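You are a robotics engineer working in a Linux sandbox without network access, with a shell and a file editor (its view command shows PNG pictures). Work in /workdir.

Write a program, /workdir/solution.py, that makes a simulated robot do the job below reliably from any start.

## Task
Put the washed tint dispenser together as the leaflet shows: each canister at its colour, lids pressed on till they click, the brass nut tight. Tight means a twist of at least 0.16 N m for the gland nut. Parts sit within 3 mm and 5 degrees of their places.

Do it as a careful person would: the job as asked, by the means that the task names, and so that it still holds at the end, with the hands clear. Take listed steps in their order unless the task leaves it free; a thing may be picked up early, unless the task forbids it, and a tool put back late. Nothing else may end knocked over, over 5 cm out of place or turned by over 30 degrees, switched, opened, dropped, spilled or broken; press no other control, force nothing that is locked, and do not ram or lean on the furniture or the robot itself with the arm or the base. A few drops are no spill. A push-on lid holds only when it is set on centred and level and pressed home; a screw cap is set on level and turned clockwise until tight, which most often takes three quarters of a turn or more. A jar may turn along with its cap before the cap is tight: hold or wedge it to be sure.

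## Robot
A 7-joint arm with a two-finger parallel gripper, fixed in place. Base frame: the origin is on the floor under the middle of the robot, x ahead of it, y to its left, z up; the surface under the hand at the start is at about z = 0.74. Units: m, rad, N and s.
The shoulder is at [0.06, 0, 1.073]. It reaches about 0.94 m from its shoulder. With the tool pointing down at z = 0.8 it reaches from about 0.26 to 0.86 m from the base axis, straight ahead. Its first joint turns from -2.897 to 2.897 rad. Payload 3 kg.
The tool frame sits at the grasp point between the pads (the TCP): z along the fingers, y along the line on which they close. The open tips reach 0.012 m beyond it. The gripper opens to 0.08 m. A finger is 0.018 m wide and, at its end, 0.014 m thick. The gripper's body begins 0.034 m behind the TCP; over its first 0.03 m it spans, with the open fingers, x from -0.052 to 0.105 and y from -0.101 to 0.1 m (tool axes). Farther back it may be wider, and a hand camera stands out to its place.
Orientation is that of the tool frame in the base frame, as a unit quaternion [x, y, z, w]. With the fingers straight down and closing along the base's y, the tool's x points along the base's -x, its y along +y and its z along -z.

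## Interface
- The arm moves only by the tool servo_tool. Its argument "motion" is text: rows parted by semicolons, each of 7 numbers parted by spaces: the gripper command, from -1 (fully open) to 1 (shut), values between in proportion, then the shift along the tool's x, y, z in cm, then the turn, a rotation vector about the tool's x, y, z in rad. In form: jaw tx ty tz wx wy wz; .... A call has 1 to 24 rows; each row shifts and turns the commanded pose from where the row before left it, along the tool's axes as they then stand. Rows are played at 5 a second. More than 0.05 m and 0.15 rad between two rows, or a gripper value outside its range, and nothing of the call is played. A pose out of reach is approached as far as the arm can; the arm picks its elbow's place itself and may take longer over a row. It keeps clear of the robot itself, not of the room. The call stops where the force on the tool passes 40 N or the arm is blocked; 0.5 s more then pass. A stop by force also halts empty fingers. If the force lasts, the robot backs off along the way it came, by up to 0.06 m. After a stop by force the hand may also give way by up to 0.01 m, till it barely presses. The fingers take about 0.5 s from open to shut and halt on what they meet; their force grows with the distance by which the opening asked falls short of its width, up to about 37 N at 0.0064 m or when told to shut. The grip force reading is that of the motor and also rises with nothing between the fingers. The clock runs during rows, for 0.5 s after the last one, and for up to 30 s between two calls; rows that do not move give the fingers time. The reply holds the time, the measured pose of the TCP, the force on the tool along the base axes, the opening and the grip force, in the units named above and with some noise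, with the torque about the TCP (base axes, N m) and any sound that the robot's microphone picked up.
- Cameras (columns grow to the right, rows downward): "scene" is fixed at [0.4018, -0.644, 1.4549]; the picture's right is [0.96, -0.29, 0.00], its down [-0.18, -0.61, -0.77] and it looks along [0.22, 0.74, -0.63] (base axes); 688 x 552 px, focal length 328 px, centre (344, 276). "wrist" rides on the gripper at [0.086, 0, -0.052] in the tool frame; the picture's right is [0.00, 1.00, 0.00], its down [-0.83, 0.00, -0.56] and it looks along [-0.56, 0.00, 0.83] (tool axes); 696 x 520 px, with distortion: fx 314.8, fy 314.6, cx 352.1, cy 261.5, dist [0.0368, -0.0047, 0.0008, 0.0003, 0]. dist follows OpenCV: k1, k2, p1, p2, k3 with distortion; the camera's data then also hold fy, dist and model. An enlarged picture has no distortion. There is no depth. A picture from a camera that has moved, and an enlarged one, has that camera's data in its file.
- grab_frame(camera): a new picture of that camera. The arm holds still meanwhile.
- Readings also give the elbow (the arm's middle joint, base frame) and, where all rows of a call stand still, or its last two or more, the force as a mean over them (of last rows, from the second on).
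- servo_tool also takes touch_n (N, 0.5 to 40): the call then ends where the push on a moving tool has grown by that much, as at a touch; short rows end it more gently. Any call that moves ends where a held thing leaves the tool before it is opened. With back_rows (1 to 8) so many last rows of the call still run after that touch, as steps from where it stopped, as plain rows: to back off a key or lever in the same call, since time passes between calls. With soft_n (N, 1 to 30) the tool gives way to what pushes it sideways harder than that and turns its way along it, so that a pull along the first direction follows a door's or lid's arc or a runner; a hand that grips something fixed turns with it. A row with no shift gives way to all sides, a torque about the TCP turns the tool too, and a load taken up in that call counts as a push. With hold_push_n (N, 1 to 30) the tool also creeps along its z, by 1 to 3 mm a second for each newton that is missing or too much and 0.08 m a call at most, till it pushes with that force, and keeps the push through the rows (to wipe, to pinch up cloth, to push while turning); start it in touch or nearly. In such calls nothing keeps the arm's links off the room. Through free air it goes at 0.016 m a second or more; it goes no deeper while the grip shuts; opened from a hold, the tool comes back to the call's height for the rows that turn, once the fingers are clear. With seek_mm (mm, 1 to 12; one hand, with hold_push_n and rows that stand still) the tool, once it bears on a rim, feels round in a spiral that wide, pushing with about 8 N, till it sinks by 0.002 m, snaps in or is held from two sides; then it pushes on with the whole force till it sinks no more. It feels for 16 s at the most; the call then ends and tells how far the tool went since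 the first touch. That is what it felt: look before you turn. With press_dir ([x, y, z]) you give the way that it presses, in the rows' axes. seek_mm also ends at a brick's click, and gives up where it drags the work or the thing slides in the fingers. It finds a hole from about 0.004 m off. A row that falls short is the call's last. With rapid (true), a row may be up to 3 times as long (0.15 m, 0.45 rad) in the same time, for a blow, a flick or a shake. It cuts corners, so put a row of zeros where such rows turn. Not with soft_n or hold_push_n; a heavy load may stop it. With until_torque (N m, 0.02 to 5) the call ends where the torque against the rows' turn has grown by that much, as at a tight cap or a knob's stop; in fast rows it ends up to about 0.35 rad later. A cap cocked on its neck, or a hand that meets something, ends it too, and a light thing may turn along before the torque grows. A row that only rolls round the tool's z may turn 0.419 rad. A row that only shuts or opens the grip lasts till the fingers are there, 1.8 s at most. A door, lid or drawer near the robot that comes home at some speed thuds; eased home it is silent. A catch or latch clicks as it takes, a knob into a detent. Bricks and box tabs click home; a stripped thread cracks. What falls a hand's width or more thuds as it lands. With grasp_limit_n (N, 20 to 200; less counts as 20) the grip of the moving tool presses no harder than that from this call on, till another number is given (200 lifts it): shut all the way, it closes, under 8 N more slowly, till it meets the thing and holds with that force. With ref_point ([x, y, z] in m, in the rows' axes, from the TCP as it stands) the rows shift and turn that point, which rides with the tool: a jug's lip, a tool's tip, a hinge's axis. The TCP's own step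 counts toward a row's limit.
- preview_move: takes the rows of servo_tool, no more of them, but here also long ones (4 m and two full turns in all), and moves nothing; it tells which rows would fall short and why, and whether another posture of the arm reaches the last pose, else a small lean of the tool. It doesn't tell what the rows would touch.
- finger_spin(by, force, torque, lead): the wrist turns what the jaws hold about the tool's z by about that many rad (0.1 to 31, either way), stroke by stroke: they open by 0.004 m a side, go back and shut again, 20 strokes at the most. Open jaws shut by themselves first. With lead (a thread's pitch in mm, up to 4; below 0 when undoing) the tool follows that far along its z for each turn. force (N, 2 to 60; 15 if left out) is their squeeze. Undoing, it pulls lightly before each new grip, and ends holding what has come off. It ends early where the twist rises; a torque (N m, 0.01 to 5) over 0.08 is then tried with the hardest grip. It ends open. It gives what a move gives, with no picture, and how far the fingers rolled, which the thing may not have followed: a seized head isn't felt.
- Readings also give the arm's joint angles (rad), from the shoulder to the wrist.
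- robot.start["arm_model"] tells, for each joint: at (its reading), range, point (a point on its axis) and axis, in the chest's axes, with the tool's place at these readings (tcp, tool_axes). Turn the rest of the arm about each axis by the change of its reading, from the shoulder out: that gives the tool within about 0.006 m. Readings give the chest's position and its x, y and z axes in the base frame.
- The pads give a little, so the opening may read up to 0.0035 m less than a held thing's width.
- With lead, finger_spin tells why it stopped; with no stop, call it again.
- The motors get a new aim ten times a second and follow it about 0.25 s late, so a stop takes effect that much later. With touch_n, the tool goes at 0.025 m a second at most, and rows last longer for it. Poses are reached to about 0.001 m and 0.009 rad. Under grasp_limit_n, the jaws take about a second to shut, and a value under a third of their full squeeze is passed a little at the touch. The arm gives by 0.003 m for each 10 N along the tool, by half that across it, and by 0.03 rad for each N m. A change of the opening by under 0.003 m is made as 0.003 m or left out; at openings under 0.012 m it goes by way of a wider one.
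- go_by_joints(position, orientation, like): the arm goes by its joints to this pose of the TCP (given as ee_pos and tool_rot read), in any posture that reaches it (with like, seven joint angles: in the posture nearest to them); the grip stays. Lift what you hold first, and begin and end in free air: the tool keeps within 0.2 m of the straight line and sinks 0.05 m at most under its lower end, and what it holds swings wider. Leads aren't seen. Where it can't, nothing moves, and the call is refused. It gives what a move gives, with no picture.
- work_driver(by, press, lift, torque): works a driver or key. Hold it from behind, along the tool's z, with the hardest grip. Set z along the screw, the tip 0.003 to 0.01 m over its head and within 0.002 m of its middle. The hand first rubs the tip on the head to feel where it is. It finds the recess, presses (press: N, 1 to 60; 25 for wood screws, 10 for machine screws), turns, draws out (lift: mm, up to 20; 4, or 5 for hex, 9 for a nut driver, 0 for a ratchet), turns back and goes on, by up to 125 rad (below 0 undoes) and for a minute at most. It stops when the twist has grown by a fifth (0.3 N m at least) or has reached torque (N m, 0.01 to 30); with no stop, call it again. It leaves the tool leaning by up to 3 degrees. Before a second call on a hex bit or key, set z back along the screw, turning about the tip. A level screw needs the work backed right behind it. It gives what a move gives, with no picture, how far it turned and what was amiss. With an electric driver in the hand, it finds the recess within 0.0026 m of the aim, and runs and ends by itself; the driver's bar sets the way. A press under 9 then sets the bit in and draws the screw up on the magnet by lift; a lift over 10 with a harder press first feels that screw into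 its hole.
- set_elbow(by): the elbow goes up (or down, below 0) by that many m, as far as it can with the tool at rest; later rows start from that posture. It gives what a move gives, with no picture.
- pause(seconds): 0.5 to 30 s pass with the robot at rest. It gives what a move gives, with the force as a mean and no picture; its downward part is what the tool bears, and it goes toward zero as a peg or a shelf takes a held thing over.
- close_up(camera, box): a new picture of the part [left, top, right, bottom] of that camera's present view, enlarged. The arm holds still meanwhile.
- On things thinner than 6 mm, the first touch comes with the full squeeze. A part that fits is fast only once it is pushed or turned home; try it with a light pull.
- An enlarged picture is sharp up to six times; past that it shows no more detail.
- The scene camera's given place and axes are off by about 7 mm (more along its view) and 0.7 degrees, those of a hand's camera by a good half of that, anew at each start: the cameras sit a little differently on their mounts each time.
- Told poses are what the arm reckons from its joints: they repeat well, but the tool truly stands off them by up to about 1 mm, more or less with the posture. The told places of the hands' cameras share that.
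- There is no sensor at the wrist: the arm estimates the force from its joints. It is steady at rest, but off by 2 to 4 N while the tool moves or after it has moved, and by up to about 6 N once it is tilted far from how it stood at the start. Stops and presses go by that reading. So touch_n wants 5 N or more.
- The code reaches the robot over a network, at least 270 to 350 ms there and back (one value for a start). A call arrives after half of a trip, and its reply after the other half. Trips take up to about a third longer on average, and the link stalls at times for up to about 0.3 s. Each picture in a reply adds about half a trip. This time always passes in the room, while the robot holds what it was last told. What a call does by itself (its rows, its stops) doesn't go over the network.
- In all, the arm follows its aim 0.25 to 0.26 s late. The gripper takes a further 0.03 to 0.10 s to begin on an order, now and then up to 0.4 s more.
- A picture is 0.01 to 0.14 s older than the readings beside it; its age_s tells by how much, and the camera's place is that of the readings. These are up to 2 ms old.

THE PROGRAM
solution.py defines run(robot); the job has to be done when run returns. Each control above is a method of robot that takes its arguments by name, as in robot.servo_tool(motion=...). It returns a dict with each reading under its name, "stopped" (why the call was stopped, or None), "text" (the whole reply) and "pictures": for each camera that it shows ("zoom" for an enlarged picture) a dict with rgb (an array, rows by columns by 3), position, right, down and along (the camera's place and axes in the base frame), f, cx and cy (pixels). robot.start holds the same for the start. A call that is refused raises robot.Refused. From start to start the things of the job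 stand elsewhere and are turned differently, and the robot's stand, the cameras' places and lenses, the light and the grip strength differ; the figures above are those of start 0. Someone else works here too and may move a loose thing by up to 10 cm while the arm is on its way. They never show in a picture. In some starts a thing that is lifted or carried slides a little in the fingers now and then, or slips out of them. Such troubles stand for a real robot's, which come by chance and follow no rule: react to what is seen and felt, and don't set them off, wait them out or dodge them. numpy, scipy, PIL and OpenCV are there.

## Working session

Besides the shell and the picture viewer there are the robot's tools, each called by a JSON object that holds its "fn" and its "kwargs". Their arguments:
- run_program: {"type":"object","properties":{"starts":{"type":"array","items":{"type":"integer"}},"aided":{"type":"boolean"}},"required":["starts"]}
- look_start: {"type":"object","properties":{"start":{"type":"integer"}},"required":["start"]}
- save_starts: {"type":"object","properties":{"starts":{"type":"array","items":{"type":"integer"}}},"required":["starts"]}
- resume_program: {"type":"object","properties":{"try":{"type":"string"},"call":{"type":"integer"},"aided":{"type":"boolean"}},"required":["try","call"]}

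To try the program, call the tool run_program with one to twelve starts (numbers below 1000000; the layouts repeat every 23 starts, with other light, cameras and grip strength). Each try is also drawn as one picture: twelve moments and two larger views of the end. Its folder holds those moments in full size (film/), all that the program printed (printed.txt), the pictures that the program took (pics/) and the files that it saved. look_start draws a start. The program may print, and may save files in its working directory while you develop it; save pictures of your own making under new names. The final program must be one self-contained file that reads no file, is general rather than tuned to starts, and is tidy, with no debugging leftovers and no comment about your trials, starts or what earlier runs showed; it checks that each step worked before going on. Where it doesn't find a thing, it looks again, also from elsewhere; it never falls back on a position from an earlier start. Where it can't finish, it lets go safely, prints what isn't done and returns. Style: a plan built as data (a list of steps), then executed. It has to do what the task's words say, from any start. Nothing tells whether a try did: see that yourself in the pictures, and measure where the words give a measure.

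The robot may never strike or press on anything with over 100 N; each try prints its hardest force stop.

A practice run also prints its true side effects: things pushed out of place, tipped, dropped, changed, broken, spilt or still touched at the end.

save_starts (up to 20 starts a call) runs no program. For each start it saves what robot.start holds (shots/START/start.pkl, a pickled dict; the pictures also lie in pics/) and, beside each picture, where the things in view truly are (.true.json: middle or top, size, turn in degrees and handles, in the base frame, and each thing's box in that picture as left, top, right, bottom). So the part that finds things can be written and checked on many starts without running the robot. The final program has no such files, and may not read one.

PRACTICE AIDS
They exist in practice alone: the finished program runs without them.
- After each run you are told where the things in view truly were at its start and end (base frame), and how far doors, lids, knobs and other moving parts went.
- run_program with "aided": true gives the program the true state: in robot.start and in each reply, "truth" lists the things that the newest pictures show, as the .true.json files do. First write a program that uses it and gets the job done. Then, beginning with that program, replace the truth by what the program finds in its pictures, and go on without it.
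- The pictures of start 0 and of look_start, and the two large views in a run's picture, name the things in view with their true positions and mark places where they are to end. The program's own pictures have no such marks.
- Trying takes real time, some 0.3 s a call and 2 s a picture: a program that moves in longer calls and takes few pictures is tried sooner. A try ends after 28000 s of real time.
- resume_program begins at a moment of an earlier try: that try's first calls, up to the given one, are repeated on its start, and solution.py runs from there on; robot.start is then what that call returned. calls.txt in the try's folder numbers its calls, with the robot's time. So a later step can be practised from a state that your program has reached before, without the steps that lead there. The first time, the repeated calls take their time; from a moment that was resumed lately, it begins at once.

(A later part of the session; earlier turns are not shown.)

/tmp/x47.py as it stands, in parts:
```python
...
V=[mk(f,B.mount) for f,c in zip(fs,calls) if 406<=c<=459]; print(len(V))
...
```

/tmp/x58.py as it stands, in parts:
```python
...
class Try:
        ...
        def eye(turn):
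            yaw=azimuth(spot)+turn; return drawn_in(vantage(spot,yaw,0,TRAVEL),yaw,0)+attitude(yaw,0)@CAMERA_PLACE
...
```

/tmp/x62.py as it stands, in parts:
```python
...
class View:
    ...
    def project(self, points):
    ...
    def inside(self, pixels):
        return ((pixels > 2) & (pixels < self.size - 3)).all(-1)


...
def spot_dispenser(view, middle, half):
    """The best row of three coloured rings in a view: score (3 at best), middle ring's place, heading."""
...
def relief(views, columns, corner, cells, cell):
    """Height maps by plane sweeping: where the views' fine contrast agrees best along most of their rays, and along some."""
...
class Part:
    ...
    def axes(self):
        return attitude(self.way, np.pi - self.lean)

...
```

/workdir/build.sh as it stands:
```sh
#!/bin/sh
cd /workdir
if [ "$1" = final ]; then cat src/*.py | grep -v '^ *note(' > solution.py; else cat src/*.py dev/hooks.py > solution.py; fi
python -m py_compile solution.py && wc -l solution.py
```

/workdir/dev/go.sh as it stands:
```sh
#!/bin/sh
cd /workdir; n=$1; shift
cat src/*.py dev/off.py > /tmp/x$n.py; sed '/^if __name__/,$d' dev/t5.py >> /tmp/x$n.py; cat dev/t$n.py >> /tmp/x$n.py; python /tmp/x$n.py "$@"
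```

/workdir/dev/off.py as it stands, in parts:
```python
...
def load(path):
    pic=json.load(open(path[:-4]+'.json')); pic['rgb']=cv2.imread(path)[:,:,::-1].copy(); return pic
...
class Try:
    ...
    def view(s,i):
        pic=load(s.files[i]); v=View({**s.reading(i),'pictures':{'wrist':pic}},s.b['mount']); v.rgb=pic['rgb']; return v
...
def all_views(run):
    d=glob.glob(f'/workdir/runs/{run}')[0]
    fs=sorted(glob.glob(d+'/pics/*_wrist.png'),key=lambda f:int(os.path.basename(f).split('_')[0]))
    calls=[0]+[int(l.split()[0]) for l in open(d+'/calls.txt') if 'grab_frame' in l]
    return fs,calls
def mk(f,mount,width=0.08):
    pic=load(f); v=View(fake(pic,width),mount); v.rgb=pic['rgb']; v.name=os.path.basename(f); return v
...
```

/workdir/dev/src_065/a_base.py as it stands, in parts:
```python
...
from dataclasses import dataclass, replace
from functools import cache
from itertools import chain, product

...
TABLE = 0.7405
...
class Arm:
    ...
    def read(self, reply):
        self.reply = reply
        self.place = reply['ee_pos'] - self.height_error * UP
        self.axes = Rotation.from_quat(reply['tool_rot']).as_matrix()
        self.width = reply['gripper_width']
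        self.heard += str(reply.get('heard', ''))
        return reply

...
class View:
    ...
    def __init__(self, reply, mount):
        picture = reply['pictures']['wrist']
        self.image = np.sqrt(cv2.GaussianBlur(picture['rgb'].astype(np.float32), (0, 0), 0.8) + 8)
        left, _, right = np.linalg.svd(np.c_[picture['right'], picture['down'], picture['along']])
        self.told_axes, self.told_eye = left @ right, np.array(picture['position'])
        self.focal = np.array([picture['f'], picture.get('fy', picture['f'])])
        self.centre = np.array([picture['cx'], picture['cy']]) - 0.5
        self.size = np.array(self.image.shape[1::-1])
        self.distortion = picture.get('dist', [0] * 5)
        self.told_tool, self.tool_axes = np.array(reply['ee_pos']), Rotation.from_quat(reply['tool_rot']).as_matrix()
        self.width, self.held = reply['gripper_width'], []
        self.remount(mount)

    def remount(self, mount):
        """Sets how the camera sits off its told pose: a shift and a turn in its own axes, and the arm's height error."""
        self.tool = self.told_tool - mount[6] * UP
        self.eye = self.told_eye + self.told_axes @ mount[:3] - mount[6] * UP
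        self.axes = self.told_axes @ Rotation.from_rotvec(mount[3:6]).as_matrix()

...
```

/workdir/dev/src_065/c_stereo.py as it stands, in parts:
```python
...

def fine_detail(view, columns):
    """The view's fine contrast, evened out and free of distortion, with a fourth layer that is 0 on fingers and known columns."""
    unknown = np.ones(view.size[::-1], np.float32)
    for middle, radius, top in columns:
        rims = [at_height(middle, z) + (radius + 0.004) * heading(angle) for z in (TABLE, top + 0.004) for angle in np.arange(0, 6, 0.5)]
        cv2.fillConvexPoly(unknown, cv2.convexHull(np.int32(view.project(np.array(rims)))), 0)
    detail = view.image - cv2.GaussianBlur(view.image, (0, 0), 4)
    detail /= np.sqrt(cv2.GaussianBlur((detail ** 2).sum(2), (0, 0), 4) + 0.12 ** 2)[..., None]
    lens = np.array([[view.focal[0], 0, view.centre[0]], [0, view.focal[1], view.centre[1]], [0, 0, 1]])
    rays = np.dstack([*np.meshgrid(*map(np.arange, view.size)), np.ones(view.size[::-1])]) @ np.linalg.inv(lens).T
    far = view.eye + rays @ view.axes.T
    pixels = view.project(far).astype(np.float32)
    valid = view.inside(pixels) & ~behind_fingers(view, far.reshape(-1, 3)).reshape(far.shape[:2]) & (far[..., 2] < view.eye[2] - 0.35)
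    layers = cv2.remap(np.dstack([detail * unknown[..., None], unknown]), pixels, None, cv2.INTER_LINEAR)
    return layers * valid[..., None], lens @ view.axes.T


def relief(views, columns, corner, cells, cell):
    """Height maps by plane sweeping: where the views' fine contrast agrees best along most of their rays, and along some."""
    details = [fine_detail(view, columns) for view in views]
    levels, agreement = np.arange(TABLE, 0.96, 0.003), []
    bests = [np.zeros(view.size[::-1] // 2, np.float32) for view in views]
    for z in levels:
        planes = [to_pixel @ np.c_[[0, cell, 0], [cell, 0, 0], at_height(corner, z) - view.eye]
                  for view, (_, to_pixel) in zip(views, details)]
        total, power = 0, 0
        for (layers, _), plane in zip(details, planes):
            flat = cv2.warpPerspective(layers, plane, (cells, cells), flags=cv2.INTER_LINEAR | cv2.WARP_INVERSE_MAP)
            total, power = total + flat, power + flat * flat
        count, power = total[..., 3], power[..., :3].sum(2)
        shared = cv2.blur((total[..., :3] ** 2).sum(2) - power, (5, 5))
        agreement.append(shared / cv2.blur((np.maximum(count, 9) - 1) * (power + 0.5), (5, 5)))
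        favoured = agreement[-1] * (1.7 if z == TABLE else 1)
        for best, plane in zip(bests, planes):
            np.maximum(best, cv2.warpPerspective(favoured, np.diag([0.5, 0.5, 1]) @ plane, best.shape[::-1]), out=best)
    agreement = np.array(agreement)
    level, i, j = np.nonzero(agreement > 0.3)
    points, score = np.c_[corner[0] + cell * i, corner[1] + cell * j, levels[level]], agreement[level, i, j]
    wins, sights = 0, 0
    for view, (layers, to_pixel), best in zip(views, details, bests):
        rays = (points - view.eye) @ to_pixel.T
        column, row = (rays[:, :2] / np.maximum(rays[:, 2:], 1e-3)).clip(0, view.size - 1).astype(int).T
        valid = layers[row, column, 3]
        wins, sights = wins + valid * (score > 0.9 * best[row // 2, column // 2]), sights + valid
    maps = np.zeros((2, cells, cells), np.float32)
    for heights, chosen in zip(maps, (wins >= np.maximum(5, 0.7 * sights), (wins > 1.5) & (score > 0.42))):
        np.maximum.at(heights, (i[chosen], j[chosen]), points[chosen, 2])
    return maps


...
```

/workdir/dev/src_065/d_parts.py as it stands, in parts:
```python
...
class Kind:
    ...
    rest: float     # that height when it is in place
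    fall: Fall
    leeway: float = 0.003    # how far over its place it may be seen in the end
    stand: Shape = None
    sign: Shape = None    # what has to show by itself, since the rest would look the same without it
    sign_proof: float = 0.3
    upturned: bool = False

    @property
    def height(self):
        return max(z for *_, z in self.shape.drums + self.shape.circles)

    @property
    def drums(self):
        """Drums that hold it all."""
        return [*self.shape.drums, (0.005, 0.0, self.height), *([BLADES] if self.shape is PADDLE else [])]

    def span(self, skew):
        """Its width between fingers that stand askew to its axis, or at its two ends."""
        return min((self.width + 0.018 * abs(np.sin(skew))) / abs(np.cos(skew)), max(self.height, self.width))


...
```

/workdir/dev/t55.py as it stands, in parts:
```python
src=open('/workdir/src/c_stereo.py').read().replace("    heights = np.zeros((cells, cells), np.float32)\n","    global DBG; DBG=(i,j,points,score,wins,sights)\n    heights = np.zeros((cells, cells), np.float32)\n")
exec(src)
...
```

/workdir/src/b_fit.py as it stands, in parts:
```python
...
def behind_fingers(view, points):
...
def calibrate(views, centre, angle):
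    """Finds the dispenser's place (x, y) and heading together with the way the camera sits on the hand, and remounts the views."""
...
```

View /workdir/runs/066_start80/film.png

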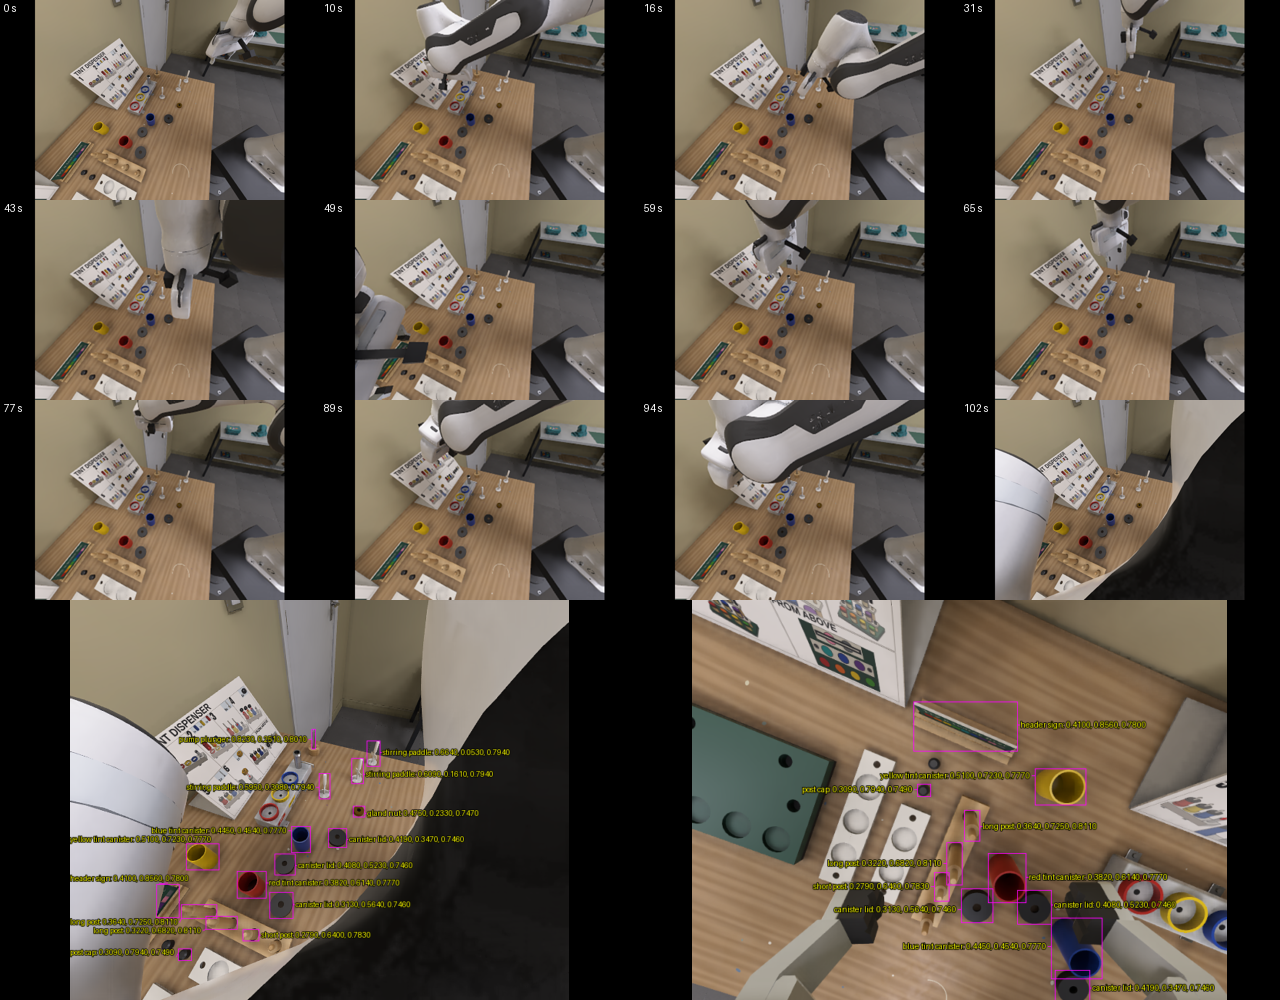

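```bash
cd /workdir; grep -n "\.image" src/*.py; python - <<'E'
p='src/a_base.py'; s=open(p).read()
s=s.replace("from functools import cache\n","from functools import cache, lru_cache\n")
s=s.replace("""        self.image = np.sqrt(cv2.GaussianBlur(picture['rgb'].astype(np.float32), (0, 0), 0.8) + 8)
""","""        self.rgb = picture['rgb']
""")
s=s.replace("self.size = np.array(self.image.shape[1::-1])","self.size = np.array(self.rgb.shape[1::-1])")
s=s.replace("""    def remount(self, mount):
""","""    @property
    @lru_cache(6)
    def image(self):
        \"\"\"The smoothed picture's square root, in which the grain is about even.\"\"\"
        return np.sqrt(cv2.GaussianBlur(self.rgb.astype(np.float32), (0, 0), 0.8) + 8)

    def remount(self, mount):
""")
open(p,'w').write(s)
p='src/c_stereo.py'; s=open(p).read()
s=s.replace("""def fine_detail(view, columns):""","""LAYER_STEP = np.float32(2 ** -11)    # layers are kept as short integers, to save memory


def fine_detail(view, columns):""")
s=s.replace("    return layers * valid[..., None], lens @ view.axes.T","    return np.int16(np.rint(layers * valid[..., None] / LAYER_STEP)), lens @ view.axes.T")
s=s.replace("    levels, agreement = np.arange(TABLE, 0.96, 0.003), []\n    bests = [np.zeros(view.size[::-1] // 2, np.float32) for view in views]\n    for z in levels:",
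 "    bests, likely = [np.zeros(view.size[::-1] // 2, np.float32) for view in views], []\n    for z in np.arange(TABLE, 0.96, 0.003):")
s=s.replace("flat = cv2.warpPerspective(layers, plane,","flat = LAYER_STEP * cv2.warpPerspective(layers, plane,")
s=s.replace("""        agreement.append(shared / cv2.blur((np.maximum(count, 9) - 1) * (power + 0.5), (5, 5)))
        favoured = agreement[-1] * (1.7 if z == TABLE else 1)
""","""        agreement = shared / cv2.blur((np.maximum(count, 9) - 1) * (power + 0.5), (5, 5))
        i, j = np.nonzero(agreement > 0.3)
        likely.append((i, j, np.full(len(i), z), agreement[i, j]))
        favoured = agreement * (1.7 if z == TABLE else 1)
""")
s=s.replace("""    agreement = np.array(agreement)
    level, i, j = np.nonzero(agreement > 0.3)
    points, score = np.c_[corner[0] + cell * i, corner[1] + cell * j, levels[level]], agreement[level, i, j]
    wins, sights = 0, 0
""","""    i, j, z, score = map(np.concatenate, zip(*likely))
    points, wins, sights = np.c_[corner[0] + cell * i, corner[1] + cell * j, z], 0, 0
""")
s=s.replace("valid = layers[row, column, 3]","valid = LAYER_STEP * layers[row, column, 3]")
s=s.replace("points[chosen, 2])","z[chosen])")
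open(p,'w').write(s)
E
sed -n 1,60p src/c_stereo.py | head -12; dev/go.sh 63 066_start80 new; python - <<'E'
import numpy as np
a,b=(np.load(f'/tmp/clutter_066_start80_{k}.npy') for k in ('old','new'))
print((a>0).sum(),(b>0).sum(),(abs(a-b)>0.0001).sum(),(abs(a-b)>0.01).sum())
E
```

```text
src/a_base.py:247:        self.image = np.sqrt(cv2.GaussianBlur(picture['rgb'].astype(np.float32), (0, 0), 0.8) + 8)
src/a_base.py:252:        self.size = np.array(self.image.shape[1::-1])
src/a_base.py:276:        return cv2.remap(self.image, pixels[..., 0], pixels[..., 1], cv2.INTER_LINEAR, borderMode=cv2.BORDER_REPLICATE)
src/c_stereo.py:11:    detail = view.image - cv2.GaussianBlur(view.image, (0, 0), 4)


# ---------------------------------------------------------------- whatever else stands on the table

LAYER_STEP = np.float32(2 ** -11)    # layers are kept as short integers, to save memory


def fine_detail(view, columns):
    """The view's fine contrast, evened out and free of distortion, with a fourth layer that is 0 on fingers and known columns."""
    unknown = np.ones(view.size[::-1], np.float32)
    for middle, radius, top in columns:
        rims = [at_height(middle, z) + (radius + 0.004) * heading(angle) for z in (TABLE, top + 0.004) for angle in np.arange(0, 6, 0.5)]
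start 97 MB 0.6 s
views 124 MB 0.9 s
spot 214 MB 2.2 s
cal 240 MB 6.5 s
noticed 240 MB 22.9 s
mapped 443 MB 51.1 s
room 443 MB 51.1 s
35650 35649 19 8
```

```bash
cd /workdir; cat > dev/t64.py <<'E'
import tracemalloc, linecache
fs,_=all_views(sys.argv[1]); V=[mk(f,np.zeros(7)) for f in fs[1:23]]
_,c,_=spot_dispenser(mk(fs[0],np.zeros(7)),(0.55,0.1),0.6); _,o,a=spot_dispenser(V[0],c,0.45)
n,share=calibrate(V,o,a)
peaks={}; last=[0]
def tr(frame,event,arg):
    if frame.f_code.co_name!='relief': return None
    def line(frame,event,arg):
        cur,peak=tracemalloc.get_traced_memory(); tracemalloc.reset_peak(); peaks[last[0]]=max(peaks.get(last[0],0),peak>>20); last[0]=frame.f_lineno
        if event=='return': print('likely',len(frame.f_locals['i']))
        return line
    return line
tracemalloc.start(); sys.settrace(tr)
relief(V,[],n[:2]-0.56,560,0.002)
sys.settrace(None)
for k,v in sorted(peaks.items()): print(v, linecache.getline(__file__,k).strip()[:90])
E
dev/go.sh 64 066_start80
```

```text
likely 765966
0 
149 details = [fine_detail(view, columns) for view in views]
93 bests, likely = [np.zeros(view.size[::-1] // 2, np.float32) for view in views], []
128 for z in np.arange(TABLE, 0.96, 0.003):
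128 planes = [to_pixel @ np.c_[[0, cell, 0], [cell, 0, 0], at_height(corner, z) - view.eye]
128 for view, (_, to_pixel) in zip(views, details)]
128 total, power = 0, 0
136 for (layers, _), plane in zip(details, planes):
143 flat = LAYER_STEP * cv2.warpPerspective(layers, plane, (cells, cells), flags=cv2.INTER_LIN
146 total, power = total + flat, power + flat * flat
137 count, power = total[..., 3], power[..., :3].sum(2)
132 shared = cv2.blur((total[..., :3] ** 2).sum(2) - power, (5, 5))
130 agreement = shared / cv2.blur((np.maximum(count, 9) - 1) * (power + 0.5), (5, 5))
128 i, j = np.nonzero(agreement > 0.3)
128 likely.append((i, j, np.full(len(i), z), agreement[i, j]))
129 favoured = agreement * (1.7 if z == TABLE else 1)
128 for best, plane in zip(bests, planes):
128 np.maximum(best, cv2.warpPerspective(favoured, np.diag([0.5, 0.5, 1]) @ plane, best.shape[
148 i, j, z, score = map(np.concatenate, zip(*likely))
177 points, wins, sights = np.c_[corner[0] + cell * i, corner[1] + cell * j, z], 0, 0
204 for view, (layers, to_pixel), best in zip(views, details, bests):
239 rays = (points - view.eye) @ to_pixel.T
227 column, row = (rays[:, :2] / np.maximum(rays[:, 2:], 1e-3)).clip(0, view.size - 1).astype(
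208 valid = LAYER_STEP * layers[row, column, 3]
218 wins, sights = wins + valid * (score > 0.9 * best[row // 2, column // 2]), sights + valid
206 maps = np.zeros((2, cells, cells), np.float32)
212 for heights, chosen in zip(maps, (wins >= np.maximum(5, 0.7 * sights), (wins > 1.5) & (sco
210 np.maximum.at(heights, (i[chosen], j[chosen]), z[chosen])
207 return maps
```

```bash
cd /workdir; python - <<'E'
p='src/c_stereo.py'; s=open(p).read()
s=s.replace("""        i, j = np.nonzero(agreement > 0.3)
        likely.append((i, j, np.full(len(i), z), agreement[i, j]))
""","""        likely.append((z, *np.int16(np.nonzero(agreement > 0.3)), agreement[agreement > 0.3]))
""")
old=s[s.index("    i, j, z, score = map("):s.index("    return maps")]
new='''    maps = np.zeros((2, cells, cells), np.float32)
    for z, i, j, score in likely:
        points, wins, sights = np.c_[corner[0] + cell * i, corner[1] + cell * j, np.full(len(i), z)], 0, 0
        for view, (layers, to_pixel), best in zip(views, details, bests):
            rays = (points - view.eye) @ to_pixel.T
            column, row = (rays[:, :2] / np.maximum(rays[:, 2:], 1e-3)).clip(0, view.size - 1).astype(int).T
            valid = LAYER_STEP * layers[row, column, 3]
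            wins, sights = wins + valid * (score > 0.9 * best[row // 2, column // 2]), sights + valid
        for heights, chosen in zip(maps, (wins >= np.maximum(5, 0.7 * sights), (wins > 1.5) & (score > 0.42))):
            heights[i[chosen], j[chosen]] = z
'''
s=s.replace(old,new)
s=s.replace("""    rays = np.dstack([*np.meshgrid(*map(np.arange, view.size)), np.ones(view.size[::-1])]) @ np.linalg.inv(lens).T
    far = view.eye + rays @ view.axes.T
    pixels = view.project(far).astype(np.float32)
    valid = view.inside(pixels) & ~behind_fingers(view, far.reshape(-1, 3)).reshape(far.shape[:2]) & (far[..., 2] < view.eye[2] - 0.35)
""","""    far = view.eye + np.dstack([*np.meshgrid(*map(np.arange, view.size)), np.ones(view.size[::-1])]) @ np.linalg.inv(lens).T @ view.axes.T
    pixels = np.float32([view.project(row) for row in far])
    valid = view.inside(pixels) & ~np.array([behind_fingers(view, row) for row in far]) & (far[..., 2] < view.eye[2] - 0.35)
""")
open(p,'w').write(s)
E
dev/go.sh 63 066_start80 new; python - <<'E'
import numpy as np
a,b=(np.load(f'/tmp/clutter_066_start80_{k}.npy') for k in ('old','new'))
print((a>0).sum(),(b>0).sum(),(abs(a-b)>0.0001).sum(),(abs(a-b)>0.01).sum())
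E
dev/sum.sh 066 14 | grep -v SURVEY | cut -c1-140
```

```text
start 97 MB 0.6 s
views 124 MB 0.9 s
spot 214 MB 2.1 s
cal 240 MB 6.3 s
noticed 240 MB 23.0 s
mapped 299 MB 49.0 s
room 299 MB 49.0 s
35650 35649 19 8
== runs/066_start75
527 REMEDY {'force': 10, 'twist': 0.25} -0.0006 [-0.4 -0.6 0.6] None
== runs/066_start79
506 REMEDY {'force': 10, 'twist': 0.25} 0.0211 [-0.4 0.3 -21.1] None
509 REMEDY {'force': 10, 'twist': -0.25} 0.0208 [-1.1 0.3 -20.8] None
511 REMEDY {'force': 14, 'seek_mm': 3} -0.0003 [0.3 0.7 0.3] stopped in row 4: it sank and bears again, or is held from two sides; the comma
== runs/066_start80
== runs/066_start81
517 REMEDY {'force': 10, 'twist': 0.25} 0.0104 [-0.5 -0.3 -10.4] None
== runs/066_start82
== runs/066_start83
246 TROUBLE it slipped out of the fingers [503.0 7.6 915.2]
532 REMEDY {'force': 10, 'twist': 0.25} 0.0157 [-1.7 -0.2 -15.7] None
535 REMEDY {'force': 10, 'twist': -0.25} -0.0012 [-0.8 0.0 1.2] None
== runs/066_start84
93 TROUBLE it slipped out of the fingers [703.0 111.4 975.8]
168 move red canister [842.2 90.9 763.3] 6.134 1.556 0.520 3.142 -0.600 0.0130
193 set down [415.0 -63.2 765.5] 1.324 1.570 [0.5 0.5 -1.9] [0.5, -2.0, 2.1] [-0.419, 0.339, 0.037, 2.616, 1.176, 0.634, 0.311]
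205 move red canister [415.7 -63.7 760.6] 1.309 1.614 0.193 0 -0.800 0.0620
228 set down [465.0 -13.2 778.0] 0.0000 0.0000 [-0.5 -0.1 -0.2] [1.3, -1.2, 0.5] [-0.204, 0.274, -0.012, 2.595, 1.489, 0.75, -2.74]
653 REMEDY {'force': 10, 'twist': 0.25} 0.0176 [-1.2 -0.0 -17.6] None
656 REMEDY {'force': 10, 'twist': -0.25} 0.0078 [0.9 0.6 -7.8] None
== runs/066_start85
512 REMEDY {'force': 10, 'twist': 0.25} 0.0121 [0.9 0.3 -12.1] None
== runs/066_start86
85 TROUBLE it is no longer where it was [766.9 -49.4 840.5]
531 REMEDY {'force': 10, 'twist': 0.25} 0.0191 [0.4 0.1 -19.1] None
== runs/066_start87
511 REMEDY {'force': 10, 'twist': 0.25} -0.0007 [-0.5 -0.9 0.7] None
== runs/066_start88
553 REMEDY {'force': 10} 0.0038 [0.1 -0.2 -69.8] None
555 REMEDY {'force': 10, 'seek_mm': 3} 0.0035 [-0.0 -0.1 -69.5] stopped in row 4: it sank and bears again, or is held from two sides; the co
558 REMEDY {'force': 14, 'seek_mm': 3} 0.0031 [-0.0 -0.2 -69.1] None
561 REMEDY {'force': 20} 0.0034 [-0.2 -0.1 -69.4] None
== runs/066_start89
91 TROUBLE it slipped out of the fingers [625.2 75.9 929.8]
165 move red canister [693.7 47.5 759.5] 5.892 1.606 1.315 -0.300 0.200 0.0130
184 set down [414.7 -213.0 765.5] 0.959 1.570 [1.1 0.2 -1.6] [0.9, -1.1, 2.0] [-0.675, 0.375, 0.14, 2.583, 0.927, 0.187, -2.121]
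287 move red canister [424.5 -213.9 763.6] 6.975 1.574 0.183 0 -0.700 0.0620
311 set down [414.7 -163.0 778.0] 0.0000 0.0000 [-0.5 -0.4 0.2] [-0.1, -1.7, 0.6] [-0.66, 0.274, -0.019, 2.627, 1.503, 0.845, -2.815]
374 HEARD thud
374 TROUBLE it slipped out of the fingers [811.6 14.3 975.9]
449 move yellow canister [764.0 146.6 762.9] 5.264 1.557 0.211 0 -0.600 0.0620
475 set down [414.7 -163.0 778.0] 0.0000 0.0000 [-0.8 -0.6 -0.9] [-0.5, -1.3, 3.2] [-0.719, 0.33, -0.033, 2.608, 1.511, 1.0, -2.89]
483 move yellow canister [414.4 -163.8 778.0] 0.0000 3.142 0.303 3.142 0.600 0.0130
506 set down [414.7 -63.0 765.5] 1.324 1.570 [0.2 0.8 -0.7] [2.0, -1.2, 0.1] [-0.515, 0.475, -0.066, 2.496, 1.155, 1.063, 0.176]
518 move yellow canister [413.1 -61.9 763.8] 1.315 1.585 0.191 0 -0.700 0.0620
535 HEARD thud
```

```bash
cd /workdir; cat dev/n1.py | head -20; python dev/n1.py 2>&1 | tail -20 | cut -c1-190; ./build.sh
```

```text
import pickle,glob,re,numpy as np,sys
from scipy.spatial.transform import Rotation as R
rows=[]
for f in sorted(glob.glob('runs/0[3-9]*/log.pkl')):
    d=pickle.load(open(f,'rb')); P=d['replies']; run=f.split('/')[1]
    idx=[i for i,r in enumerate(P) if 'until_torque' in r[1]]
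    if not idx: continue
    S=[]
    for i in idx:
        if i+1>=len(P): continue
        a,b,c=P[i-1][2],P[i][2],P[i+1][2]
        turn=-(R.from_quat(b['tool_rot'])*R.from_quat(a['tool_rot']).inv()).as_rotvec()[2]
        S.append((turn,'torque' in str(b['stopped']),a['ft_torque'][2],b['ft_torque'][2],c['ft_torque'][2]))
    log=open(f.replace('.pkl','.txt')).read(); m=re.findall(r'sits (\S+) \[(\S+) (\S+) (\S+)\]',log.split('stroke')[-1])
    rows.append((run,np.array(S,float),m))
    S=np.array(S,float)
    print(run,'thr',P[idx[0]][1]['until_torque'],'n',len(S),'turn %.1f'%S[:,0].sum(),'z',m[0][3] if m else None,''.join('.' if not s[1] else 's' if s[0]<0.45 else 'L' for s in S),' '.join('%.2f/%.2f'%(s[3],s[3]-s[4]) for s in S[-3:]))
pickle.dump(rows,open('/tmp/strokes.pkl','wb'))
060_start68 thr 0.25 n 10 turn 12.5 z 2.0 s.L.L.LsLs -0.21/0.00 0.01/-0.03 -0.15/0.01
060_start70 thr 0.25 n 13 turn 19.1 z -0.0 .........Lsss -0.41/-0.20 -0.33/-0.25 -0.30/-0.30
060_start71 thr 0.25 n 14 turn 19.2 z -0.9 ..L.L.....Lsss -0.12/-0.17 -0.03/-0.08 -0.04/0.00
065_start68 thr 0.25 n 20 turn 19.0 z 0.2 .L...L.LLL.LsLssssss 0.17/0.08 0.24/0.05 -0.03/0.06
065_start72 thr 0.25 n 23 turn 19.8 z 0.2 .................ssssss -0.09/-0.17 -0.21/-0.20 -0.17/-0.13
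065_start73 thr 0.25 n 18 turn 19.0 z -0.1 ...LsL.LL...ssssss -0.18/-0.10 -0.14/-0.09 -0.10/-0.11
065_start74 thr 0.25 n 28 turn 19.0 z -0.0 ..s............L..s...ssssss -0.36/-0.26 -0.21/-0.15 -0.18/-0.20
065_start76 thr 0.25 n 18 turn 19.8 z -0.0 ......s..s.Lssssss -0.10/-0.21 -0.13/-0.21 -0.05/-0.09
065_start78 thr 0.25 n 24 turn 18.9 z -0.2 .................Lssssss 0.24/0.05 0.14/0.05 0.20/0.03
066_start75 thr 0.25 n 18 turn 19.2 z -0.0 ..s......sLLssssss -0.11/-0.17 -0.15/-0.29 0.00/-0.17
066_start79 thr 0.25 n 18 turn 19.3 z 0.0 .L......s..Lssssss -0.30/-0.21 -0.19/-0.24 -0.11/-0.03
066_start81 thr 0.25 n 16 turn 20.3 z 0.1 .........Lssssss -0.29/-0.20 -0.21/-0.22 -0.06/0.02
066_start82 thr 0.25 n 17 turn 19.7 z 0.1 ......L.s.Lssssss -0.22/-0.16 -0.37/-0.26 -0.18/-0.13
066_start83 thr 0.25 n 17 turn 19.7 z -0.2 s.........Lssssss -0.35/-0.19 -0.45/-0.18 -0.23/-0.11
066_start84 thr 0.25 n 18 turn 20.2 z 0.0 .s...L...L..ssssss -0.24/-0.07 -0.25/-0.16 -0.06/-0.01
066_start85 thr 0.25 n 22 turn 19.9 z -0.2 ...sss.L..sL..sLssssss -0.38/-0.19 -0.33/-0.26 -0.46/-0.32
066_start86 thr 0.25 n 17 turn 18.9 z -0.2 ......L..LLssssss -0.10/-0.08 -0.04/-0.08 0.13/-0.05
066_start87 thr 0.25 n 17 turn 19.3 z 0.5 ...LL.L...Lssssss -0.13/-0.08 0.12/-0.10 -0.17/-0.25
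066_start88 thr 0.25 n 16 turn 19.6 z -0.4 .........Lssssss 0.05/-0.25 -0.12/-0.31 -0.11/-0.17
066_start89 thr 0.25 n 18 turn 19.4 z -0.8 .Ls......L.Lssssss -0.33/-0.14 -0.52/-0.30 -0.36/-0.16
1614 solution.py
```

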